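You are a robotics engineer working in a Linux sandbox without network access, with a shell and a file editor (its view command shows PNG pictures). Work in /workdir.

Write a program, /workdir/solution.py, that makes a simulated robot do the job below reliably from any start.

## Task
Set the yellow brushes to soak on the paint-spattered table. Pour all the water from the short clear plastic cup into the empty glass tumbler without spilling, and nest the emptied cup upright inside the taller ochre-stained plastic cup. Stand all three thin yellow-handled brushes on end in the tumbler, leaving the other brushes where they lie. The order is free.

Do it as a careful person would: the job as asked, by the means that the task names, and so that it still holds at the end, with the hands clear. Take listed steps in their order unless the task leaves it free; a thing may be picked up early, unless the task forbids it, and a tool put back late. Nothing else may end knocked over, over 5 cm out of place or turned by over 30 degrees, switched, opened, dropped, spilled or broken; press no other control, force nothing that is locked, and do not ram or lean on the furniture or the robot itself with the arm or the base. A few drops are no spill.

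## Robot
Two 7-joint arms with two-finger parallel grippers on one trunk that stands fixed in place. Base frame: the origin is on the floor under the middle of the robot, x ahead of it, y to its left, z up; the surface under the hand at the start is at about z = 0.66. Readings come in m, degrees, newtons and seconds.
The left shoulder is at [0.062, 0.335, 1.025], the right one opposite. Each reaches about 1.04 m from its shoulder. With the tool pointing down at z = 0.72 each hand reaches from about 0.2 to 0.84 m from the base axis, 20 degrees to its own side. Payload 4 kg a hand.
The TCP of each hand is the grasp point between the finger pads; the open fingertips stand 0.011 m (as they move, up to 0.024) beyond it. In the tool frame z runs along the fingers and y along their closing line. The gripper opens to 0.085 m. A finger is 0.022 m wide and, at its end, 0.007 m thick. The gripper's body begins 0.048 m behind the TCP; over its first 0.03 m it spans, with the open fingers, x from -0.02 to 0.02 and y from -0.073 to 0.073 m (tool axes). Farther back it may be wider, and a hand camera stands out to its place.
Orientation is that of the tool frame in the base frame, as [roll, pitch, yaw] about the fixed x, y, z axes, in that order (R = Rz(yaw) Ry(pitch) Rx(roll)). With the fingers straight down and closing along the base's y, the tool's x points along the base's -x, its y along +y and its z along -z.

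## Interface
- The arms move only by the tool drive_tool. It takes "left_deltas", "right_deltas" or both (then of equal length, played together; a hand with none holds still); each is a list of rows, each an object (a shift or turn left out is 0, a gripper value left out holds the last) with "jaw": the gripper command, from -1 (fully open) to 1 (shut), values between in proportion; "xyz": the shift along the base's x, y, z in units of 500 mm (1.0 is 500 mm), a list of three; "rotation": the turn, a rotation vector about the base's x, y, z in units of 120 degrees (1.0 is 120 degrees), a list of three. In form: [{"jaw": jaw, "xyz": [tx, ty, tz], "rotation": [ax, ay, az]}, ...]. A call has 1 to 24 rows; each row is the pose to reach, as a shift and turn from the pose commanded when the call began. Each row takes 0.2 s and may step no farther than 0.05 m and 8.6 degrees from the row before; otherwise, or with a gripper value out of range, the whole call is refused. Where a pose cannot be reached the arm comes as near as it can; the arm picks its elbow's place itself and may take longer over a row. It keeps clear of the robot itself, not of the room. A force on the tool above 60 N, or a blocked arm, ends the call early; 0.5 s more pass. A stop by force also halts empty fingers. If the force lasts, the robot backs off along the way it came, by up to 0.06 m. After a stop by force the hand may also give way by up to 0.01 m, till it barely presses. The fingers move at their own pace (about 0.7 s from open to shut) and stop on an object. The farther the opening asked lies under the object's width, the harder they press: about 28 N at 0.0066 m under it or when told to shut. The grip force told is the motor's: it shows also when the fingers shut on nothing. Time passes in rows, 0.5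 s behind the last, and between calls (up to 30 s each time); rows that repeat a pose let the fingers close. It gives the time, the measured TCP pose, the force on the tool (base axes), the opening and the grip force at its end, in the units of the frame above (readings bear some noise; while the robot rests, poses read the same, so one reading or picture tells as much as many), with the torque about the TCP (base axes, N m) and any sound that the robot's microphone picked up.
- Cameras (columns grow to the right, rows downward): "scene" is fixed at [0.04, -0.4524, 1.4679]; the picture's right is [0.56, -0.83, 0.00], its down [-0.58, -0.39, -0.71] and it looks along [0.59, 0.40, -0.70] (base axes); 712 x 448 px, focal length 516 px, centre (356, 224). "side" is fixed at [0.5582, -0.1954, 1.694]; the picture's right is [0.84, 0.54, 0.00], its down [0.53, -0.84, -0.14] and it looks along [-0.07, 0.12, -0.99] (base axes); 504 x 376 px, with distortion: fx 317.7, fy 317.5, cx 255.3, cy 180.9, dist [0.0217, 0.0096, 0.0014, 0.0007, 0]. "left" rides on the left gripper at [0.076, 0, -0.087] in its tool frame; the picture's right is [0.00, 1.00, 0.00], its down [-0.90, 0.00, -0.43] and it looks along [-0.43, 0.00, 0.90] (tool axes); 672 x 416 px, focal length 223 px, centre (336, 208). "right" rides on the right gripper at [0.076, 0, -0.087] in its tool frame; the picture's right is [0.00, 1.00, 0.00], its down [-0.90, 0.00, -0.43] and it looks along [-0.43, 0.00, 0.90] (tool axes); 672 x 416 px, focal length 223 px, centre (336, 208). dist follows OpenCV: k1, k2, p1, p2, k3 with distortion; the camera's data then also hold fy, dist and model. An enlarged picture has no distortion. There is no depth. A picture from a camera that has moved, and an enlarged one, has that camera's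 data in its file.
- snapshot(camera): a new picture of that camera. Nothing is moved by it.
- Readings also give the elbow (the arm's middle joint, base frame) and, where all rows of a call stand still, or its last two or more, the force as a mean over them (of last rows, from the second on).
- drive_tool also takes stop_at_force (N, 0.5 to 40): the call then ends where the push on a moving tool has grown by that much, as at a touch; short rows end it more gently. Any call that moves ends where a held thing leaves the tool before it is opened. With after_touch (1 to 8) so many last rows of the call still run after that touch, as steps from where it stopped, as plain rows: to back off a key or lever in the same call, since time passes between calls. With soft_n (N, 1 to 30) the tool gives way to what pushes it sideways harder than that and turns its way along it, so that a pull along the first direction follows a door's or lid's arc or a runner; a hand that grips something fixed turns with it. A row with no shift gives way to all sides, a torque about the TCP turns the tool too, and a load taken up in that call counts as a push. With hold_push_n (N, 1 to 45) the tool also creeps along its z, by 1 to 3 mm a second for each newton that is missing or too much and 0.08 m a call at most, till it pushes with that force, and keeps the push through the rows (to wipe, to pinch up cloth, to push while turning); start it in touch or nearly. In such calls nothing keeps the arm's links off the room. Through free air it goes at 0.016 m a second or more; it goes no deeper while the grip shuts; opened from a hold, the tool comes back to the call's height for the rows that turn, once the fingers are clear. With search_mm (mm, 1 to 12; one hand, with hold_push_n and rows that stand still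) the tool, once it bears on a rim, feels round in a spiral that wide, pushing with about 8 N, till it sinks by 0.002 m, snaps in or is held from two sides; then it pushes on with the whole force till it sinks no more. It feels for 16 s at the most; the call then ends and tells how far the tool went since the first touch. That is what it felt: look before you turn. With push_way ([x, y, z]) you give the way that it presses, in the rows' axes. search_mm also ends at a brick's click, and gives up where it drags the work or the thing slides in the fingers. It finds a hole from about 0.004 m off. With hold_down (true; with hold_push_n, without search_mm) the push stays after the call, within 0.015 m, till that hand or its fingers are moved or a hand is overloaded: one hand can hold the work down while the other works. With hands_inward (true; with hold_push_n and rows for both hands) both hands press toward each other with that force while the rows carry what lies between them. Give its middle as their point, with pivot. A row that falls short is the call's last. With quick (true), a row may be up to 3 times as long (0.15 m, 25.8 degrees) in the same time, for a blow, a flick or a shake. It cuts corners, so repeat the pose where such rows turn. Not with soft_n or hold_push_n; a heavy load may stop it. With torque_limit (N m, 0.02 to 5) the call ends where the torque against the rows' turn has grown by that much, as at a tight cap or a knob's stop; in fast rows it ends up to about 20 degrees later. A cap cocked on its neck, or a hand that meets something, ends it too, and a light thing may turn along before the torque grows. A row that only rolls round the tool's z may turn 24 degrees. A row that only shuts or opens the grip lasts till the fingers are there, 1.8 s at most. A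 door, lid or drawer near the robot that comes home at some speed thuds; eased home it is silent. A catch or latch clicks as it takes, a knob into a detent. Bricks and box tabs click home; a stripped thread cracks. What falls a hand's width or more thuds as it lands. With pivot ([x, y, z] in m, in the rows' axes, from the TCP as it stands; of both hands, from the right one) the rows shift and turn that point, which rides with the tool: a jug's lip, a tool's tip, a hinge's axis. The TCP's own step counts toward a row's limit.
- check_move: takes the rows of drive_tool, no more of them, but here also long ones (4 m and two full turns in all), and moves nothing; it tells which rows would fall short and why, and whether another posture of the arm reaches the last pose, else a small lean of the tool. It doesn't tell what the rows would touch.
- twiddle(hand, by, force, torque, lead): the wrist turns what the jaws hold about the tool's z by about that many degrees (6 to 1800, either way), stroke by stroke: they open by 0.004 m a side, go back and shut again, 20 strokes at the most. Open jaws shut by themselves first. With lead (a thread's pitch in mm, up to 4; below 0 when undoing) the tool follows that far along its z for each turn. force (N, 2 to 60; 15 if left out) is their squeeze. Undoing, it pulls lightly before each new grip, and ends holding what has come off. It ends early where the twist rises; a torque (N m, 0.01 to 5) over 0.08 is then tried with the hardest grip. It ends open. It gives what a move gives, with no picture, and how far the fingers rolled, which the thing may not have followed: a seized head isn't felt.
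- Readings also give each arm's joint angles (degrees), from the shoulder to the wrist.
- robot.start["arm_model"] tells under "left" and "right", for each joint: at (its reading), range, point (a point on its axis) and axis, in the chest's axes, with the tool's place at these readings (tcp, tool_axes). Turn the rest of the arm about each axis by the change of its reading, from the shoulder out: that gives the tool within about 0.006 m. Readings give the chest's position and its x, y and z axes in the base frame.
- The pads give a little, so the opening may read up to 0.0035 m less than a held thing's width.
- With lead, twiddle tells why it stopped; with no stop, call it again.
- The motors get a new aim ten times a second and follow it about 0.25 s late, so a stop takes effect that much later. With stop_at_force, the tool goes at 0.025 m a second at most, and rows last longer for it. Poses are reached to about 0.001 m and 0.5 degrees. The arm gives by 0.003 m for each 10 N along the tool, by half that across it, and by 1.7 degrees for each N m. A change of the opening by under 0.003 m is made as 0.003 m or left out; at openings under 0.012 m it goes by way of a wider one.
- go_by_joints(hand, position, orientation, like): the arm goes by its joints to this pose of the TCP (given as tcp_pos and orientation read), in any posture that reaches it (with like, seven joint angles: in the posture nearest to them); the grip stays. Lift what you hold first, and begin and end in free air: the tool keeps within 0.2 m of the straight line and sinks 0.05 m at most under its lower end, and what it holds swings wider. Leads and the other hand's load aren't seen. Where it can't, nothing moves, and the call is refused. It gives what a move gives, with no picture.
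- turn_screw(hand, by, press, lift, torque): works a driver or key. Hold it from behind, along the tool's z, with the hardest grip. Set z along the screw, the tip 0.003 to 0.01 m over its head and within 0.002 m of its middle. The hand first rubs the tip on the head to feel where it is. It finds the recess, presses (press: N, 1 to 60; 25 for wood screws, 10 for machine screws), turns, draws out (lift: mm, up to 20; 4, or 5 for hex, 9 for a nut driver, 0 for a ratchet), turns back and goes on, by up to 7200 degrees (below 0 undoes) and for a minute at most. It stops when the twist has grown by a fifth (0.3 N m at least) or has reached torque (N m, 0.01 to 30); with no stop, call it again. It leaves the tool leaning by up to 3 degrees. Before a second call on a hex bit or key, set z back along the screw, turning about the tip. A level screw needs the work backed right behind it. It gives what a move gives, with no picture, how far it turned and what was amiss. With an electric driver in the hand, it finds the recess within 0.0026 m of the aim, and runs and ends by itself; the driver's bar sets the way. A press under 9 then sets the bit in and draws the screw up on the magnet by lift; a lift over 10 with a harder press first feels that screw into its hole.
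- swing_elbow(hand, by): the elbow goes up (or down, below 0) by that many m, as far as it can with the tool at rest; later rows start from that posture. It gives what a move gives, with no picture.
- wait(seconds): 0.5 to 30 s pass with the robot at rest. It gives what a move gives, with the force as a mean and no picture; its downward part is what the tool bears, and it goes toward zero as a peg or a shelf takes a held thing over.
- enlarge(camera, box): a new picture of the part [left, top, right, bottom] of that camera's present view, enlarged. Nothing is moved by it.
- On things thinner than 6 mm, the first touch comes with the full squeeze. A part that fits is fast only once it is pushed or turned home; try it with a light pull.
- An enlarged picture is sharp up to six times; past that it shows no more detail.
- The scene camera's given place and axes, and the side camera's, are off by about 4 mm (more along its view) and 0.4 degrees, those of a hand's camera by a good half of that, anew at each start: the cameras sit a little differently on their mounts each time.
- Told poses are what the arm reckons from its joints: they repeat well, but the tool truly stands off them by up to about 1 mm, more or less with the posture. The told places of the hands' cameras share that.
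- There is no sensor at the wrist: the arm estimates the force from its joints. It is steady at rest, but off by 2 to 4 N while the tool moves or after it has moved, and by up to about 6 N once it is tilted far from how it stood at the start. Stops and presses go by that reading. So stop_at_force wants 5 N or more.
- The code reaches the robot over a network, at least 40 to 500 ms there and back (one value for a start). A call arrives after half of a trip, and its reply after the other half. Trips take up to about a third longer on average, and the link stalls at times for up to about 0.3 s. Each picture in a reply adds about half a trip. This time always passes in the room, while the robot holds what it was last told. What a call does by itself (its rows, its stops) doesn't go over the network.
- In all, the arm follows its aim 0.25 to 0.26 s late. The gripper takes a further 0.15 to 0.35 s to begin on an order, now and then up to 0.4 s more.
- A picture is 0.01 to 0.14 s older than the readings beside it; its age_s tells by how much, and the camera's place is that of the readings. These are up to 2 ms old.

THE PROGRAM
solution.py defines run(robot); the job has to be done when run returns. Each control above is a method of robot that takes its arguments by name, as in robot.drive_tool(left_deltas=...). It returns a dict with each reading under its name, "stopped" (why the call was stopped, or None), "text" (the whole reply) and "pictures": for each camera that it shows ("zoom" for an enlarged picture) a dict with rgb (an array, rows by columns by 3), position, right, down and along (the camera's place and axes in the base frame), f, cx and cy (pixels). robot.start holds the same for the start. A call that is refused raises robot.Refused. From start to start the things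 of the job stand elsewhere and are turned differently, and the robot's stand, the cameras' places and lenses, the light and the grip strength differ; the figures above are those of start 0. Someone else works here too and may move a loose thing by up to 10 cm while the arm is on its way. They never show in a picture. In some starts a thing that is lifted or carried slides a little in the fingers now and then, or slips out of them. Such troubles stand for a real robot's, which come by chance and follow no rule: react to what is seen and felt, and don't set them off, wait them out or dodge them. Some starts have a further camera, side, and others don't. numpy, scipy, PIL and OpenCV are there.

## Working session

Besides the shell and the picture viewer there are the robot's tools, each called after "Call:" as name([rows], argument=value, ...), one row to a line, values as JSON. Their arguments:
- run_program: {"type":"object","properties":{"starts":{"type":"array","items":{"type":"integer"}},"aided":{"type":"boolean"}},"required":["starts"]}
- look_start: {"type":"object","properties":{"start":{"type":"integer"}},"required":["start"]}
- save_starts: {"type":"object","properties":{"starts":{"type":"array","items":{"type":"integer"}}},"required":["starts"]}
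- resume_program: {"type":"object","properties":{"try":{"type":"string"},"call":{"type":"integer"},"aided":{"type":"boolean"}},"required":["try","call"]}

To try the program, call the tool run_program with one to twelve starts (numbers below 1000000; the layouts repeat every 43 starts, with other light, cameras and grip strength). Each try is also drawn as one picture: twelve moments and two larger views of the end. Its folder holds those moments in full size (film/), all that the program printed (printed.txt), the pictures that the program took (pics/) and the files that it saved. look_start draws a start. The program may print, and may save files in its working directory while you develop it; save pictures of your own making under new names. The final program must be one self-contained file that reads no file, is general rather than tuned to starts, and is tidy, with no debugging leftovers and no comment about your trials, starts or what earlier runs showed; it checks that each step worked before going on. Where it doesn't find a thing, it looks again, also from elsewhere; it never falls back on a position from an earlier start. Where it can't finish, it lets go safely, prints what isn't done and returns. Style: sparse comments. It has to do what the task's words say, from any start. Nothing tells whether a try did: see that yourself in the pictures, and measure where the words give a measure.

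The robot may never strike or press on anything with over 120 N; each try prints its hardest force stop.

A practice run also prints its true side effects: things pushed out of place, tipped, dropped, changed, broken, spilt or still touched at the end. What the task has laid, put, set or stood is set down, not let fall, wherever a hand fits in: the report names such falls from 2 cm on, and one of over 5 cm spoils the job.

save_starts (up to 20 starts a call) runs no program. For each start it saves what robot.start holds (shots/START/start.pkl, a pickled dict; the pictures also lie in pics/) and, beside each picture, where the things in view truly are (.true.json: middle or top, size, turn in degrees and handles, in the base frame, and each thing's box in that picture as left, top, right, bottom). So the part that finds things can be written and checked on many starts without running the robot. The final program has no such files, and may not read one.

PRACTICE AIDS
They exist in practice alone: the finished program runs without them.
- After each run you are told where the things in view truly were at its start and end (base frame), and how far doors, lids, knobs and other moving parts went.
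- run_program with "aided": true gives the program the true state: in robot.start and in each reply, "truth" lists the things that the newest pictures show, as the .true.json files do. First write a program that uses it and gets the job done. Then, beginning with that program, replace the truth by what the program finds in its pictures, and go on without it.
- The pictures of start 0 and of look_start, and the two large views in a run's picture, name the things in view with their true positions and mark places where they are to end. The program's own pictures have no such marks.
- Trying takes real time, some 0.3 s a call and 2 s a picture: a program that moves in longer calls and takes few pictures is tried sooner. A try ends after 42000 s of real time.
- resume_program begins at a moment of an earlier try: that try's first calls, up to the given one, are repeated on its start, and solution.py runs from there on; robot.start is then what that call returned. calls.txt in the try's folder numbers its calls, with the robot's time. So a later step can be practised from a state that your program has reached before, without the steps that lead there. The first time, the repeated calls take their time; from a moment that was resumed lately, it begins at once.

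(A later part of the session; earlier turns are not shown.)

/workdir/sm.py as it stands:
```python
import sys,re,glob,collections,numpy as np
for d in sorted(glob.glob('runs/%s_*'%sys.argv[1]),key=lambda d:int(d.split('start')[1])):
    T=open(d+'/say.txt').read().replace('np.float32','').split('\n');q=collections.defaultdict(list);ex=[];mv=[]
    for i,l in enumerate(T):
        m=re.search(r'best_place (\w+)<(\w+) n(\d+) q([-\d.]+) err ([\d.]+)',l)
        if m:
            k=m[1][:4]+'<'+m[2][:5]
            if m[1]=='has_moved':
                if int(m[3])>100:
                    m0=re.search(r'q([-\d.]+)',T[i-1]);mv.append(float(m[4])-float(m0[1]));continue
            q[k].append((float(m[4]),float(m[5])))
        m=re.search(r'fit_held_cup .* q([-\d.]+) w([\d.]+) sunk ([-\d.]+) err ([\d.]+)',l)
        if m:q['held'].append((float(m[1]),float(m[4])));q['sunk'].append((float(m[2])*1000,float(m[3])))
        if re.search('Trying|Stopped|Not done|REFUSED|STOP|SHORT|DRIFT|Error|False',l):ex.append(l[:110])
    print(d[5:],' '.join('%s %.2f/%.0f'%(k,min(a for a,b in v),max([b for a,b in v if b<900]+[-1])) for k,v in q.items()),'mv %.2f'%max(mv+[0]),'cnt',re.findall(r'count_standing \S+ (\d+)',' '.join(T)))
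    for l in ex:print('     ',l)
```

Call:
run_program(starts=[179,193,174,176,178,180,182,184,186,188,190,192], aided=true)

```text
start 179: the program ran to its end; ended at 396 s after 247 calls; force stops 0; side effects: none; picture: runs/043_start179/film.png
truly, at the start (base frame, m): plastic water cup middle [0.622, -0.127, 0.699], turned -135.0 degrees; brush glass middle [0.526, -0.014, 0.71], turned -105.0 degrees; ochre-stained cup middle [0.675, -0.315, 0.796], turned -135.0 degrees; fine brush middle [0.368, -0.085, 0.663], turned -135.0 degrees; fine brush middle [0.4, -0.129, 0.663], turned 31.0 degrees; fine brush middle [0.479, -0.161, 0.663], turned 41.0 degrees; waterfall panel middle [0.536, -0.487, 1.274], turned -135.0 degrees; grape slat middle [0.699, 0.233, 0.98], turned -45.0 degrees; pale lily slat middle [0.636, 0.296, 0.981], turned -45.0 degrees; square-headed lily slat middle [0.576, 0.356, 0.982], turned -45.0 degrees; coppered lily slat middle [0.518, 0.413, 0.979], turned -45.0 degrees; oval painted panel middle [0.798, -0.223, 1.15], turned -135.0 degrees; dark green pot lid middle [0.512, -0.402, 0.736], turned -137.0 degrees; red ochre pot lid middle [0.554, -0.36, 0.736], turned -134.0 degrees; fine brush middle [0.709, -0.181, 0.849], turned 32.0 degrees; fine brush middle [0.591, -0.347, 0.742], turned 50.0 degrees
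truly, at the end (base frame, m): plastic water cup middle [0.676, -0.315, 0.809], turned 179.0 degrees; brush glass middle [0.526, -0.014, 0.71], turned -105.0 degrees; ochre-stained cup middle [0.675, -0.315, 0.796], turned -135.0 degrees; fine brush middle [0.537, 0.027, 0.782], turned -103.0 degrees; fine brush middle [0.55, -0.019, 0.754], turned -173.0 degrees; fine brush middle [0.539, -0.019, 0.746], turned 169.0 degrees; square-headed lily slat middle [0.576, 0.356, 0.982], turned -45.0 degrees; grape slat middle [0.699, 0.233, 0.98], turned -45.0 degrees; pale lily slat middle [0.636, 0.296, 0.981], turned -45.0 degrees; coppered lily slat middle [0.518, 0.413, 0.979], turned -45.0 degrees; fine brush middle [0.709, -0.181, 0.849], turned 32.0 degrees; picture card middle [0.747, -0.155, 0.845], turned -135.0 degrees; oval painted panel middle [0.798, -0.223, 1.15], turned -135.0 degrees; water lily slat middle [0.462, 0.469, 0.979], turned -45.0 degrees; paint rag middle [0.558, 0.087, 0.678], its own corners [[0.489, 0.135, 0.658], [0.566, 0.02, 0.662], [0.615, 0.035, 0.664], [0.547, 0.152, 0.661]], 35% lying open; wicker basket middle [0.745, -0.163, 0.792], turned -133.0 degrees
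Done: pouring the water
Done: nesting the cup
Done: standing the brushes

start 193: the program ran to its end; ended at 500 s after 304 calls; force stops 0; side effects: none; picture: runs/043_start193/film.png
truly, at the start (base frame, m): plastic water cup middle [0.63, 0.25, 0.699], turned -90.0 degrees; brush glass middle [0.52, 0.27, 0.71], turned -90.0 degrees; ochre-stained cup middle [0.8, 0.155, 0.796], turned -90.0 degrees; fine brush middle [0.425, 0.063, 0.663], turned 75.0 degrees; fine brush middle [0.485, 0.09, 0.663], turned -90.0 degrees; fine brush middle [0.547, 0.137, 0.663], turned 72.0 degrees; pale lily slat middle [0.341, 0.559, 0.981], turned 0.0 degrees; grape slat middle [0.429, 0.559, 0.98], turned 0.0 degrees; square-headed lily slat middle [0.256, 0.559, 0.982], turned 0.0 degrees; coppered lily slat middle [0.174, 0.559, 0.979], turned 0.0 degrees; water lily slat middle [0.095, 0.559, 0.979], turned 0.0 degrees
truly, at the end (base frame, m): plastic water cup middle [0.8, 0.155, 0.809], turned -106.0 degrees; brush glass middle [0.52, 0.27, 0.71], turned -90.0 degrees; ochre-stained cup middle [0.8, 0.155, 0.796], turned -91.0 degrees; fine brush middle [0.562, 0.273, 0.784], turned -163.0 degrees; fine brush middle [0.531, 0.293, 0.754], turned -118.0 degrees; fine brush middle [0.536, 0.283, 0.745], turned -107.0 degrees; grape slat middle [0.429, 0.559, 0.98], turned 0.0 degrees; fine brush middle [0.73, 0.273, 0.849], turned 77.0 degrees; pale lily slat middle [0.341, 0.559, 0.981], turned 0.0 degrees; picture card middle [0.738, 0.318, 0.845], turned -90.0 degrees; oval painted panel middle [0.822, 0.306, 1.15], turned -90.0 degrees; square-headed lily slat middle [0.256, 0.559, 0.982], turned 0.0 degrees; waterfall panel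 middle [0.823, -0.066, 1.274], turned -90.0 degrees; paint rag middle [0.433, 0.356, 0.678], its own corners [[0.351, 0.341, 0.658], [0.487, 0.314, 0.662], [0.51, 0.36, 0.664], [0.38, 0.394, 0.661]], 35% lying open; wicker basket middle [0.742, 0.312, 0.792], turned -88.0 degrees; fine brush middle [0.808, 0.325, 0.849], turned 89.0 degrees
Trying again: a brush isn't where it was
Done: pouring the water
Done: nesting the cup
Done: standing the brushes

start 174: the program ran to its end; ended at 338 s after 240 calls; force stops 0; side effects: none; picture: runs/043_start174/film.png
truly, at the start (base frame, m): plastic water cup middle [0.622, -0.127, 0.699], turned -135.0 degrees; brush glass middle [0.559, -0.035, 0.71], turned -135.0 degrees; ochre-stained cup middle [0.675, -0.315, 0.796], turned -135.0 degrees; fine brush middle [0.433, -0.06, 0.663], turned 38.0 degrees; fine brush middle [0.407, -0.138, 0.663], turned -135.0 degrees; fine brush middle [0.496, -0.185, 0.663], turned 18.0 degrees; waterfall panel middle [0.536, -0.487, 1.274], turned -135.0 degrees; grape slat middle [0.699, 0.233, 0.98], turned -45.0 degrees; pale lily slat middle [0.636, 0.296, 0.981], turned -45.0 degrees; square-headed lily slat middle [0.576, 0.356, 0.982], turned -45.0 degrees; coppered lily slat middle [0.518, 0.413, 0.979], turned -45.0 degrees; oval painted panel middle [0.798, -0.223, 1.15], turned -135.0 degrees; dark green pot lid middle [0.512, -0.402, 0.736], turned -137.0 degrees; red ochre pot lid middle [0.554, -0.36, 0.736], turned -134.0 degrees; fine brush middle [0.709, -0.181, 0.849], turned 32.0 degrees
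truly, at the end (base frame, m): plastic water cup middle [0.675, -0.314, 0.809], turned -149.0 degrees; brush glass middle [0.559, -0.035, 0.71], turned -135.0 degrees; ochre-stained cup middle [0.675, -0.315, 0.796], turned -135.0 degrees; fine brush middle [0.573, 0.004, 0.782], turned -106.0 degrees; fine brush middle [0.584, -0.035, 0.755], turned -158.0 degrees; fine brush middle [0.572, -0.04, 0.745], turned 171.0 degrees; grape slat middle [0.699, 0.233, 0.98], turned -45.0 degrees; square-headed lily slat middle [0.576, 0.356, 0.982], turned -45.0 degrees; coppered lily slat middle [0.518, 0.413, 0.979], turned -45.0 degrees; fine brush middle [0.709, -0.181, 0.849], turned 32.0 degrees; pale lily slat middle [0.636, 0.296, 0.981], turned -45.0 degrees; water lily slat middle [0.462, 0.469, 0.979], turned -45.0 degrees; oval painted panel middle [0.798, -0.223, 1.15], turned -135.0 degrees; picture card middle [0.747, -0.156, 0.845], turned -135.0 degrees; laurel slat middle [0.407, 0.524, 0.976], turned -45.0 degrees; wicker basket middle [0.745, -0.163, 0.792], turned -133.0 degrees
Done: pouring the water
Done: nesting the cup
Done: standing the brushes

start 176: the program ran to its end; ended at 403 s after 244 calls; force stops 0; side effects: none; picture: runs/043_start176/film.png
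truly, at the start (base frame, m): plastic water cup middle [0.63, -0.114, 0.699], turned 138.0 degrees; brush glass middle [0.559, -0.035, 0.71], turned -135.0 degrees; ochre-stained cup middle [0.675, -0.315, 0.796], turned -135.0 degrees; fine brush middle [0.368, -0.085, 0.663], turned -135.0 degrees; fine brush middle [0.398, -0.101, 0.663], turned 49.0 degrees; fine brush middle [0.453, -0.184, 0.663], turned -135.0 degrees; waterfall panel middle [0.536, -0.487, 1.274], turned -135.0 degrees; pale lily slat middle [0.636, 0.296, 0.981], turned -45.0 degrees; grape slat middle [0.699, 0.233, 0.98], turned -45.0 degrees; square-headed lily slat middle [0.576, 0.356, 0.982], turned -45.0 degrees; dark green pot lid middle [0.512, -0.402, 0.736], turned -137.0 degrees; coppered lily slat middle [0.518, 0.413, 0.979], turned -45.0 degrees; red ochre pot lid middle [0.554, -0.36, 0.736], turned -134.0 degrees; fine brush middle [0.591, -0.347, 0.742], turned 50.0 degrees; oval painted panel middle [0.798, -0.223, 1.15], turned -135.0 degrees; round painted panel middle [0.434, -0.598, 0.82], turned -135.0 degrees
truly, at the end (base frame, m): plastic water cup middle [0.675, -0.314, 0.809], turned 92.0 degrees; brush glass middle [0.559, -0.035, 0.71], turned -135.0 degrees; ochre-stained cup middle [0.676, -0.315, 0.796], turned -135.0 degrees; fine brush middle [0.574, 0.004, 0.782], turned -110.0 degrees; fine brush middle [0.582, -0.044, 0.755], turned -180.0 degrees; fine brush middle [0.569, -0.047, 0.746], turned 157.0 degrees; oval painted panel middle [0.798, -0.223, 1.15], turned -135.0 degrees; fine brush middle [0.709, -0.181, 0.849], turned 32.0 degrees; grape slat middle [0.699, 0.233, 0.98], turned -45.0 degrees; square-headed lily slat middle [0.576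, 0.356, 0.982], turned -45.0 degrees; picture card middle [0.747, -0.155, 0.845], turned -135.0 degrees; coppered lily slat middle [0.518, 0.413, 0.979], turned -45.0 degrees; pale lily slat middle [0.636, 0.296, 0.981], turned -45.0 degrees; water lily slat middle [0.462, 0.469, 0.979], turned -45.0 degrees; fine brush middle [0.801, -0.2, 0.849], turned 44.0 degrees; wicker basket middle [0.745, -0.163, 0.792], turned -133.0 degrees
Done: pouring the water
Done: nesting the cup
Done: standing the brushes

start 178: the program ran to its end; ended at 383 s after 232 calls; force stops 0; side effects: none; picture: runs/043_start178/film.png
truly, at the start (base frame, m): plastic water cup middle [0.602, -0.124, 0.699], turned 29.0 degrees; brush glass middle [0.559, -0.035, 0.71], turned -135.0 degrees; ochre-stained cup middle [0.675, -0.315, 0.796], turned -135.0 degrees; fine brush middle [0.368, -0.085, 0.663], turned -135.0 degrees; fine brush middle [0.409, -0.11, 0.663], turned -151.0 degrees; fine brush middle [0.459, -0.21, 0.663], turned -178.0 degrees; waterfall panel middle [0.536, -0.487, 1.274], turned -135.0 degrees; grape slat middle [0.699, 0.233, 0.98], turned -45.0 degrees; pale lily slat middle [0.636, 0.296, 0.981], turned -45.0 degrees; square-headed lily slat middle [0.576, 0.356, 0.982], turned -45.0 degrees; oval painted panel middle [0.798, -0.223, 1.15], turned -135.0 degrees; coppered lily slat middle [0.518, 0.413, 0.979], turned -45.0 degrees; fine brush middle [0.709, -0.181, 0.849], turned 32.0 degrees; red ochre pot lid middle [0.554, -0.36, 0.736], turned -134.0 degrees; dark green pot lid middle [0.512, -0.402, 0.736], turned -137.0 degrees; fine brush middle [0.591, -0.347, 0.742], turned 50.0 degrees
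truly, at the end (base frame, m): plastic water cup middle [0.676, -0.314, 0.8], turned -14.0 degrees; brush glass middle [0.559, -0.035, 0.71], turned -135.0 degrees; ochre-stained cup middle [0.676, -0.314, 0.796], turned -134.0 degrees; fine brush middle [0.576, 0.003, 0.782], turned -112.0 degrees; fine brush middle [0.58, -0.05, 0.755], turned 168.0 degrees; fine brush middle [0.571, -0.044, 0.745], turned 163.0 degrees; coppered lily slat middle [0.518, 0.413, 0.979], turned -45.0 degrees; water lily slat middle [0.462, 0.469, 0.979], turned -45.0 degrees; square-headed lily slat middle [0.576, 0.356, 0.982], turned -45.0 degrees; laurel slat middle [0.407, 0.524, 0.976], turned -45.0 degrees; pale lily slat middle [0.636, 0.296, 0.981], turned -45.0 degrees; oval painted panel middle [0.798, -0.223, 1.15], turned -135.0 degrees; fine brush middle [0.709, -0.181, 0.849], turned 32.0 degrees; grape slat middle [0.699, 0.233, 0.98], turned -45.0 degrees; silvered olive slat middle [0.352, 0.579, 0.975], turned -45.0 degrees; picture card middle [0.747, -0.155, 0.845], turned -135.0 degrees
Done: pouring the water
Done: nesting the cup
Done: standing the brushes

start 180: the program ran to its end; ended at 337 s after 246 calls; force stops 0; side effects: none; picture: runs/043_start180/film.png
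truly, at the start (base frame, m): plastic water cup middle [0.627, -0.088, 0.699], turned 139.0 degrees; brush glass middle [0.53, -0.033, 0.71], turned 73.0 degrees; ochre-stained cup middle [0.675, -0.315, 0.796], turned -135.0 degrees; fine brush middle [0.368, -0.085, 0.663], turned -135.0 degrees; fine brush middle [0.407, -0.138, 0.663], turned -135.0 degrees; fine brush middle [0.496, -0.18, 0.663], turned 90.0 degrees; grape slat middle [0.699, 0.233, 0.98], turned -45.0 degrees; waterfall panel middle [0.536, -0.487, 1.274], turned -135.0 degrees; pale lily slat middle [0.636, 0.296, 0.981], turned -45.0 degrees; square-headed lily slat middle [0.576, 0.356, 0.982], turned -45.0 degrees; oval painted panel middle [0.798, -0.223, 1.15], turned -135.0 degrees; coppered lily slat middle [0.518, 0.413, 0.979], turned -45.0 degrees; fine brush middle [0.709, -0.181, 0.849], turned 32.0 degrees; red ochre pot lid middle [0.554, -0.36, 0.736], turned -134.0 degrees; dark green pot lid middle [0.512, -0.402, 0.736], turned -137.0 degrees; fine brush middle [0.591, -0.347, 0.742], turned 50.0 degrees
truly, at the end (base frame, m): plastic water cup middle [0.675, -0.314, 0.8], turned 75.0 degrees; brush glass middle [0.53, -0.033, 0.71], turned 73.0 degrees; ochre-stained cup middle [0.675, -0.314, 0.796], turned -135.0 degrees; fine brush middle [0.543, 0.007, 0.782], turned -106.0 degrees; fine brush middle [0.554, -0.04, 0.755], turned -173.0 degrees; fine brush middle [0.543, -0.038, 0.745], turned 173.0 degrees; grape slat middle [0.699, 0.233, 0.98], turned -45.0 degrees; square-headed lily slat middle [0.576, 0.356, 0.982], turned -45.0 degrees; fine brush middle [0.709, -0.181, 0.849], turned 32.0 degrees; pale lily slat middle [0.636, 0.296, 0.981], turned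 -45.0 degrees; oval painted panel middle [0.798, -0.223, 1.15], turned -135.0 degrees; picture card middle [0.747, -0.155, 0.845], turned -135.0 degrees; coppered lily slat middle [0.518, 0.413, 0.979], turned -45.0 degrees; water lily slat middle [0.462, 0.469, 0.979], turned -45.0 degrees; wicker basket middle [0.745, -0.163, 0.792], turned -133.0 degrees; fine brush middle [0.801, -0.2, 0.849], turned 44.0 degrees
Done: pouring the water
Done: nesting the cup
Done: standing the brushes

start 182: the program ran to its end; ended at 435 s after 264 calls; force stops 0; side effects: none; picture: runs/043_start182/film.png
truly, at the start (base frame, m): plastic water cup middle [0.658, -0.233, 0.699], turned -135.0 degrees; brush glass middle [0.594, -0.141, 0.71], turned -135.0 degrees; ochre-stained cup middle [0.711, -0.421, 0.796], turned -135.0 degrees; fine brush middle [0.403, -0.191, 0.663], turned -135.0 degrees; fine brush middle [0.45, -0.214, 0.663], turned 48.0 degrees; fine brush middle [0.485, -0.27, 0.663], turned 65.0 degrees; grape slat middle [0.734, 0.127, 0.98], turned -45.0 degrees; pale lily slat middle [0.672, 0.19, 0.981], turned -45.0 degrees; square-headed lily slat middle [0.612, 0.25, 0.982], turned -45.0 degrees; waterfall panel middle [0.571, -0.593, 1.274], turned -135.0 degrees; coppered lily slat middle [0.554, 0.307, 0.979], turned -45.0 degrees; water lily slat middle [0.498, 0.363, 0.979], turned -45.0 degrees; oval painted panel middle [0.834, -0.329, 1.15], turned -135.0 degrees; fine brush middle [0.745, -0.287, 0.849], turned 32.0 degrees; paint rag middle [0.593, -0.02, 0.678], its own corners [[0.524, 0.029, 0.658], [0.602, -0.086, 0.662], [0.651, -0.071, 0.664], [0.582, 0.045, 0.661]], 35% lying open; picture card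 middle [0.782, -0.261, 0.845], turned -135.0 degrees
truly, at the end (base frame, m): plastic water cup middle [0.711, -0.42, 0.8], turned -167.0 degrees; brush glass middle [0.594, -0.141, 0.71], turned -135.0 degrees; ochre-stained cup middle [0.711, -0.421, 0.796], turned -137.0 degrees; fine brush middle [0.636, -0.147, 0.782], turned 172.0 degrees; fine brush middle [0.61, -0.136, 0.758], turned -159.0 degrees; fine brush middle [0.587, -0.162, 0.746], turned 109.0 degrees; square-headed lily slat middle [0.612, 0.25, 0.982], turned -45.0 degrees; oval painted panel middle [0.834, -0.329, 1.15], turned -135.0 degrees; fine brush middle [0.745, -0.287, 0.849], turned 32.0 degrees; coppered lily slat middle [0.554, 0.307, 0.979], turned -45.0 degrees; grape slat middle [0.734, 0.127, 0.98], turned -45.0 degrees; pale lily slat middle [0.672, 0.19, 0.981], turned -45.0 degrees; picture card middle [0.782, -0.261, 0.845], turned -135.0 degrees; water lily slat middle [0.498, 0.363, 0.979], turned -45.0 degrees; fine brush middle [0.837, -0.306, 0.849], turned 44.0 degrees; wicker basket middle [0.781, -0.269, 0.792], turned -133.0 degrees
Trying again: a brush isn't where it was
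Done: pouring the water
Done: nesting the cup
Done: standing the brushes

start 184: the program ran to its end; ended at 365 s after 243 calls; force stops 0; side effects: none; picture: runs/043_start184/film.png
truly, at the start (base frame, m): plastic water cup middle [0.622, -0.127, 0.699], turned -135.0 degrees; brush glass middle [0.559, -0.035, 0.71], turned -135.0 degrees; ochre-stained cup middle [0.675, -0.315, 0.796], turned -135.0 degrees; fine brush middle [0.368, -0.085, 0.663], turned -135.0 degrees; fine brush middle [0.407, -0.117, 0.663], turned -135.0 degrees; fine brush middle [0.467, -0.192, 0.663], turned 173.0 degrees; waterfall panel middle [0.536, -0.487, 1.274], turned -135.0 degrees; pale lily slat middle [0.636, 0.296, 0.981], turned -45.0 degrees; grape slat middle [0.699, 0.233, 0.98], turned -45.0 degrees; square-headed lily slat middle [0.576, 0.356, 0.982], turned -45.0 degrees; coppered lily slat middle [0.518, 0.413, 0.979], turned -45.0 degrees; round painted panel middle [0.434, -0.598, 0.82], turned -135.0 degrees; dark green pot lid middle [0.512, -0.402, 0.736], turned -137.0 degrees; red ochre pot lid middle [0.554, -0.36, 0.736], turned -134.0 degrees; burnt umber pot lid middle [0.554, -0.444, 0.736], turned -134.0 degrees; fine brush middle [0.591, -0.347, 0.742], turned 50.0 degrees
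truly, at the end (base frame, m): plastic water cup middle [0.675, -0.315, 0.8], turned -165.0 degrees; brush glass middle [0.559, -0.035, 0.71], turned -135.0 degrees; ochre-stained cup middle [0.675, -0.315, 0.796], turned -135.0 degrees; fine brush middle [0.575, 0.004, 0.782], turned -108.0 degrees; fine brush middle [0.574, -0.054, 0.754], turned 137.0 degrees; fine brush middle [0.566, -0.034, 0.749], turned -172.0 degrees; fine brush middle [0.709, -0.181, 0.849], turned 32.0 degrees; oval painted panel middle [0.798, -0.223, 1.15], turned -135.0 degrees; grape slat middle [0.699, 0.233, 0.98], turned -45.0 degrees; picture card middle [0.747, -0.155, 0.845], turned -135.0 degrees; square-headed lily slat middle [0.576, 0.356, 0.982], turned -45.0 degrees; pale lily slat middle [0.636, 0.296, 0.981], turned -45.0 degrees; coppered lily slat middle [0.518, 0.413, 0.979], turned -45.0 degrees; fine brush middle [0.801, -0.2, 0.849], turned 44.0 degrees; wicker basket middle [0.745, -0.163, 0.792], turned -133.0 degrees; water lily slat middle [0.462, 0.469, 0.979], turned -45.0 degrees
Done: pouring the water
Done: nesting the cup
Done: standing the brushes

start 186: the program ran to its end; ended at 373 s after 245 calls; force stops 0; side effects: none; picture: runs/043_start186/film.png
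truly, at the start (base frame, m): plastic water cup middle [0.622, -0.127, 0.699], turned -135.0 degrees; brush glass middle [0.569, -0.043, 0.71], turned -20.0 degrees; ochre-stained cup middle [0.675, -0.315, 0.796], turned -135.0 degrees; fine brush middle [0.367, -0.06, 0.663], turned 33.0 degrees; fine brush middle [0.377, -0.134, 0.663], turned -137.0 degrees; fine brush middle [0.454, -0.141, 0.663], turned 32.0 degrees; waterfall panel middle [0.536, -0.487, 1.274], turned -135.0 degrees; pale lily slat middle [0.636, 0.296, 0.981], turned -45.0 degrees; grape slat middle [0.699, 0.233, 0.98], turned -45.0 degrees; square-headed lily slat middle [0.576, 0.356, 0.982], turned -45.0 degrees; oval painted panel middle [0.798, -0.223, 1.15], turned -135.0 degrees; dark green pot lid middle [0.512, -0.402, 0.736], turned -137.0 degrees; coppered lily slat middle [0.518, 0.413, 0.979], turned -45.0 degrees; red ochre pot lid middle [0.554, -0.36, 0.736], turned -134.0 degrees; fine brush middle [0.591, -0.347, 0.742], turned 50.0 degrees; fine brush middle [0.601, -0.399, 0.742], turned 51.0 degrees
truly, at the end (base frame, m): plastic water cup middle [0.676, -0.314, 0.809], turned -179.0 degrees; brush glass middle [0.569, -0.043, 0.71], turned -20.0 degrees; ochre-stained cup middle [0.675, -0.315, 0.796], turned -136.0 degrees; fine brush middle [0.59, -0.006, 0.782], turned -114.0 degrees; fine brush middle [0.592, -0.053, 0.754], turned 172.0 degrees; fine brush middle [0.58, -0.051, 0.746], turned 147.0 degrees; grape slat middle [0.699, 0.233, 0.98], turned -45.0 degrees; square-headed lily slat middle [0.576, 0.356, 0.982], turned -45.0 degrees; coppered lily slat middle [0.518, 0.413, 0.979], turned -45.0 degrees; fine brush middle [0.709, -0.181, 0.849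], turned 32.0 degrees; pale lily slat middle [0.636, 0.296, 0.981], turned -45.0 degrees; oval painted panel middle [0.798, -0.223, 1.15], turned -135.0 degrees; water lily slat middle [0.462, 0.469, 0.979], turned -45.0 degrees; picture card middle [0.747, -0.156, 0.845], turned -135.0 degrees; laurel slat middle [0.407, 0.524, 0.976], turned -45.0 degrees; wicker basket middle [0.745, -0.163, 0.792], turned -133.0 degrees
Done: pouring the water
Done: nesting the cup
Done: standing the brushes

start 188: the program ran to its end; ended at 448 s after 306 calls; force stops 0; side effects: none; picture: runs/043_start188/film.png
truly, at the start (base frame, m): plastic water cup middle [0.627, -0.095, 0.699], turned 55.0 degrees; brush glass middle [0.559, -0.035, 0.71], turned -135.0 degrees; ochre-stained cup middle [0.675, -0.315, 0.796], turned -135.0 degrees; fine brush middle [0.363, -0.079, 0.663], turned 30.0 degrees; fine brush middle [0.391, -0.153, 0.663], turned 36.0 degrees; fine brush middle [0.475, -0.153, 0.663], turned 55.0 degrees; waterfall panel middle [0.536, -0.487, 1.274], turned -135.0 degrees; pale lily slat middle [0.636, 0.296, 0.981], turned -45.0 degrees; square-headed lily slat middle [0.576, 0.356, 0.982], turned -45.0 degrees; oval painted panel middle [0.798, -0.223, 1.15], turned -135.0 degrees; round painted panel middle [0.434, -0.598, 0.82], turned -135.0 degrees; grape slat middle [0.699, 0.233, 0.98], turned -45.0 degrees; dark green pot lid middle [0.512, -0.402, 0.736], turned -137.0 degrees; coppered lily slat middle [0.518, 0.413, 0.979], turned -45.0 degrees; red ochre pot lid middle [0.554, -0.36, 0.736], turned -134.0 degrees; fine brush middle [0.591, -0.347, 0.742], turned 50.0 degrees
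truly, at the end (base frame, m): plastic water cup middle [0.676, -0.314, 0.8], turned 11.0 degrees; brush glass middle [0.559, -0.035, 0.71], turned -135.0 degrees; ochre-stained cup middle [0.676, -0.314, 0.796], turned -139.0 degrees; fine brush middle [0.574, 0.004, 0.782], turned -109.0 degrees; fine brush middle [0.582, -0.045, 0.755], turned 179.0 degrees; fine brush middle [0.57, -0.042, 0.746], turned 167.0 degrees; grape slat middle [0.699, 0.233, 0.98], turned -45.0 degrees; fine brush middle [0.709, -0.181, 0.849], turned 32.0 degrees; pale lily slat middle [0.636, 0.296, 0.981], turned -45.0 degrees; oval painted panel middle [0.798, -0.223, 1.15], turned -135.0 degrees; picture card middle [0.747, -0.155, 0.845], turned -135.0 degrees; square-headed lily slat middle [0.576, 0.356, 0.982], turned -45.0 degrees; coppered lily slat middle [0.518, 0.413, 0.979], turned -45.0 degrees; wicker basket middle [0.745, -0.163, 0.792], turned -133.0 degrees; fine brush middle [0.801, -0.2, 0.849], turned 44.0 degrees; paint rag middle [0.558, 0.087, 0.678], its own corners [[0.489, 0.135, 0.658], [0.566, 0.02, 0.662], [0.615, 0.035, 0.664], [0.547, 0.152, 0.661]], 35% lying open
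Trying again: stopped in row 7 (right hand): the held thing left the tool; the commanded pose is now the measured one
Trying again: stopped in row 5 (right hand): the held thing left the tool; the commanded pose is now the measured one
Done: pouring the water
Done: nesting the cup
Done: standing the brushes

start 190: the program ran to its end; ended at 376 s after 240 calls; force stops 0; side effects: none; picture: runs/043_start190/film.png
truly, at the start (base frame, m): plastic water cup middle [0.646, -0.088, 0.699], turned 133.0 degrees; brush glass middle [0.529, -0.035, 0.71], turned -180.0 degrees; ochre-stained cup middle [0.675, -0.315, 0.796], turned -135.0 degrees; fine brush middle [0.376, -0.041, 0.663], turned 53.0 degrees; fine brush middle [0.407, -0.138, 0.663], turned -135.0 degrees; fine brush middle [0.499, -0.196, 0.663], turned 4.0 degrees; waterfall panel middle [0.536, -0.487, 1.274], turned -135.0 degrees; oval painted panel middle [0.798, -0.223, 1.15], turned -135.0 degrees; grape slat middle [0.699, 0.233, 0.98], turned -45.0 degrees; pale lily slat middle [0.636, 0.296, 0.981], turned -45.0 degrees; fine brush middle [0.709, -0.181, 0.849], turned 32.0 degrees; square-headed lily slat middle [0.576, 0.356, 0.982], turned -45.0 degrees; red ochre pot lid middle [0.554, -0.36, 0.736], turned -134.0 degrees; fine brush middle [0.591, -0.347, 0.742], turned 50.0 degrees; dark green pot lid middle [0.512, -0.402, 0.736], turned -137.0 degrees; violet pot lid middle [0.596, -0.318, 0.736], turned -136.0 degrees
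truly, at the end (base frame, m): plastic water cup middle [0.676, -0.315, 0.8], turned 105.0 degrees; brush glass middle [0.529, -0.035, 0.71], turned -180.0 degrees; ochre-stained cup middle [0.676, -0.315, 0.796], turned -135.0 degrees; fine brush middle [0.571, -0.035, 0.782], turned 178.0 degrees; fine brush middle [0.546, -0.03, 0.757], turned -157.0 degrees; fine brush middle [0.525, -0.057, 0.746], turned 119.0 degrees; square-headed lily slat middle [0.576, 0.356, 0.982], turned -45.0 degrees; coppered lily slat middle [0.518, 0.413, 0.979], turned -45.0 degrees; grape slat middle [0.699, 0.233, 0.98], turned -45.0 degrees; pale lily slat middle [0.636, 0.296, 0.981], turned -45.0 degrees; fine brush middle [0.709, -0.181, 0.849], turned 32.0 degrees; water lily slat middle [0.462, 0.469, 0.979], turned -45.0 degrees; oval painted panel middle [0.798, -0.223, 1.15], turned -135.0 degrees; picture card middle [0.747, -0.155, 0.845], turned -135.0 degrees; laurel slat middle [0.407, 0.524, 0.976], turned -45.0 degrees; wicker basket middle [0.745, -0.163, 0.792], turned -133.0 degrees
Done: pouring the water
Done: nesting the cup
Done: standing the brushes

start 192: the program ran to its end; ended at 412 s after 249 calls; force stops 0; side effects: none; picture: runs/043_start192/film.png
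truly, at the start (base frame, m): plastic water cup middle [0.614, -0.104, 0.699], turned -154.0 degrees; brush glass middle [0.536, -0.025, 0.71], turned -7.0 degrees; ochre-stained cup middle [0.675, -0.315, 0.796], turned -135.0 degrees; fine brush middle [0.368, -0.085, 0.663], turned -135.0 degrees; fine brush middle [0.407, -0.148, 0.663], turned -146.0 degrees; fine brush middle [0.455, -0.165, 0.663], turned -142.0 degrees; waterfall panel middle [0.536, -0.487, 1.274], turned -135.0 degrees; pale lily slat middle [0.636, 0.296, 0.981], turned -45.0 degrees; grape slat middle [0.699, 0.233, 0.98], turned -45.0 degrees; square-headed lily slat middle [0.576, 0.356, 0.982], turned -45.0 degrees; coppered lily slat middle [0.518, 0.413, 0.979], turned -45.0 degrees; water lily slat middle [0.462, 0.469, 0.979], turned -45.0 degrees; oval painted panel middle [0.798, -0.223, 1.15], turned -135.0 degrees; paint rag middle [0.558, 0.087, 0.678], its own corners [[0.489, 0.135, 0.658], [0.566, 0.02, 0.662], [0.615, 0.035, 0.664], [0.547, 0.152, 0.661]], 35% lying open; laurel slat middle [0.407, 0.524, 0.976], turned -45.0 degrees
truly, at the end (base frame, m): plastic water cup middle [0.675, -0.315, 0.805], turned 170.0 degrees; brush glass middle [0.536, -0.025, 0.71], turned -7.0 degrees; ochre-stained cup middle [0.675, -0.315, 0.796], turned -135.0 degrees; fine brush middle [0.552, 0.014, 0.782], turned -108.0 degrees; fine brush middle [0.557, -0.039, 0.754], turned 157.0 degrees; fine brush middle [0.543, -0.026, 0.749], turned -167.0 degrees; grape slat middle [0.699, 0.233, 0.98], turned -45.0 degrees; square-headed lily slat middle [0.576, 0.356, 0.982], turned -45.0 degrees; fine brush middle [0.709, -0.181, 0.849], turned 32.0 degrees; pale lily slat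 middle [0.636, 0.296, 0.981], turned -45.0 degrees; oval painted panel middle [0.798, -0.223, 1.15], turned -135.0 degrees; picture card middle [0.747, -0.155, 0.845], turned -135.0 degrees; coppered lily slat middle [0.518, 0.413, 0.979], turned -45.0 degrees; water lily slat middle [0.462, 0.469, 0.979], turned -45.0 degrees; wicker basket middle [0.745, -0.163, 0.792], turned -133.0 degrees; fine brush middle [0.801, -0.2, 0.849], turned 44.0 degrees
Done: pouring the water
Done: nesting the cup
Done: standing the brushes
```

```bash
cd /workdir && python sm.py 043
```

```text
043_start174 loca<prepa 0.60/2 loca<pick_ 0.60/1 pick<empty 0.56/1 has_<pick_ 1.26/2 held 0.49/3 sunk 8.00/1 has_<bring 1.14/2 has_<nest 0.54/1 sees<empty 0.65/2 has_<surve 0.89/3 has_<stand 0.90/3 mv 0.00 cnt ['3']
043_start176 loca<prepa 0.60/3 loca<pick_ 0.60/2 pick<empty 0.56/1 has_<pick_ 1.24/3 held 0.56/2 sunk 7.10/2 has_<bring 1.18/3 has_<nest 0.60/2 sees<empty 0.65/3 has_<surve 0.80/1 has_<stand 0.83/3 mv 0.00 cnt ['5']
043_start178 loca<prepa 0.60/3 loca<pick_ 0.61/1 pick<empty 0.57/1 has_<pick_ 1.16/2 held 0.56/2 sunk 8.10/1 has_<bring 1.05/3 has_<nest 0.58/1 sees<empty 0.64/4 has_<surve 0.95/2 has_<stand 0.96/3 mv 0.00 cnt ['3']
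      137 REFUSED go_by_joints it found no way there; nothing moved
      328 REFUSED go_by_joints it found no way there; nothing moved
043_start179 loca<prepa 0.63/2 loca<pick_ 0.63/2 pick<empty 0.59/2 has_<pick_ 1.27/2 held 0.56/3 sunk 6.10/8 has_<bring 1.29/1 has_<nest 0.47/6 sees<empty 0.65/3 has_<surve 0.93/1 has_<stand 1.00/1 mv 0.00 cnt ['3']
      296 REFUSED go_by_joints it found no way there; nothing moved
043_start180 loca<prepa 0.62/3 loca<pick_ 0.62/2 pick<empty 0.52/1 has_<pick_ 1.17/2 held 0.57/2 sunk 7.70/0 has_<bring 1.15/2 has_<nest 0.58/2 sees<empty 0.64/5 has_<surve 0.91/3 has_<stand 0.93/3 mv 0.00 cnt ['3']
043_start182 loca<prepa 0.57/2 loca<pick_ 0.58/1 pick<empty 0.51/1 has_<pick_ 1.17/1 held 0.55/3 sunk 7.60/3 has_<bring 1.10/1 has_<nest 0.57/2 sees<empty 0.62/2 has_<surve 0.80/1 has_<stand 0.84/1 mv 0.00 cnt ['3']
      222 confirm 0.258 0.170 False
      224 Trying again: a brush isn't where it was
043_start184 loca<prepa 0.58/4 loca<pick_ 0.59/3 pick<empty 0.52/4 has_<pick_ 1.27/2 held 0.51/5 sunk 8.70/0 has_<bring 1.20/2 has_<nest 0.52/4 sees<empty 0.63/4 has_<surve 0.95/2 has_<stand 0.96/2 mv 0.00 cnt ['3']
      330 REFUSED go_by_joints it found no way there; nothing moved
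043_start186 loca<prepa 0.60/2 loca<pick_ 0.59/1 pick<empty 0.53/2 has_<pick_ 1.30/1 held 0.57/2 sunk 8.10/0 has_<bring 1.19/1 has_<nest 0.52/2 sees<empty 0.65/4 has_<surve 0.87/1 has_<stand 0.92/1 mv 0.00 cnt ['5']
      145 REFUSED go_by_joints it found no way there; nothing moved
      145 REFUSED go_by_joints it found no way there; nothing moved
043_start188 loca<prepa 0.63/2 loca<pick_ 0.63/2 pick<empty 0.54/3 has_<pick_ 1.14/2 held 0.56/3 sunk 8.00/1 has_<bring 1.07/2 has_<nest 0.60/2 sees<empty 0.63/4 has_<surve 0.88/4 has_<stand 0.91/3 mv 0.00 cnt ['3']
      217 REFUSED go_by_joints it found no way there; nothing moved
      217 REFUSED go_by_joints it found no way there; nothing moved
      267 STOP drive_tool stopped in row 7 (right hand): the held thing left the tool; the commanded pose is now the
      274 Trying again: stopped in row 7 (right hand): the held thing left the tool; the commanded pose is now the m
      365 STOP drive_tool stopped in row 5 (right hand): the held thing left the tool; the commanded pose is now the
      372 Trying again: stopped in row 5 (right hand): the held thing left the tool; the commanded pose is now the m
      415 REFUSED go_by_joints it found no way there; nothing moved
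043_start190 loca<prepa 0.60/2 loca<pick_ 0.61/1 pick<empty 0.52/2 has_<pick_ 1.13/1 held 0.52/2 sunk 8.40/3 has_<bring 1.10/1 has_<nest 0.55/2 sees<empty 0.66/1 has_<surve 0.80/1 has_<stand 0.84/3 mv 0.00 cnt ['3']
      37 DRIFT 0.0010999999999999899
043_start192 loca<prepa 0.57/2 loca<pick_ 0.57/2 pick<empty 0.52/2 has_<pick_ 1.28/1 held 0.53/1 sunk 8.30/-1 has_<bring 1.21/0 has_<nest 0.49/4 sees<empty 0.62/1 has_<surve 0.77/2 has_<stand 0.81/7 mv 0.00 cnt ['4']
      184 REFUSED go_by_joints it found no way there; nothing moved
043_start193 loca<prepa 0.52/2 loca<pick_ 0.59/1 pick<empty 0.37/2 has_<pick_ 0.55/5 held 0.51/3 sunk 7.20/1 has_<bring 0.75/3 has_<nest 0.49/2 sees<empty 0.66/4 has_<surve 0.69/5 has_<stand 0.25/5 mv 0.12 cnt ['4']
      244 confirm 0.192 0.125 False
      247 Trying again: a brush isn't where it was
      373 REFUSED go_by_joints it found no way there; nothing moved
```

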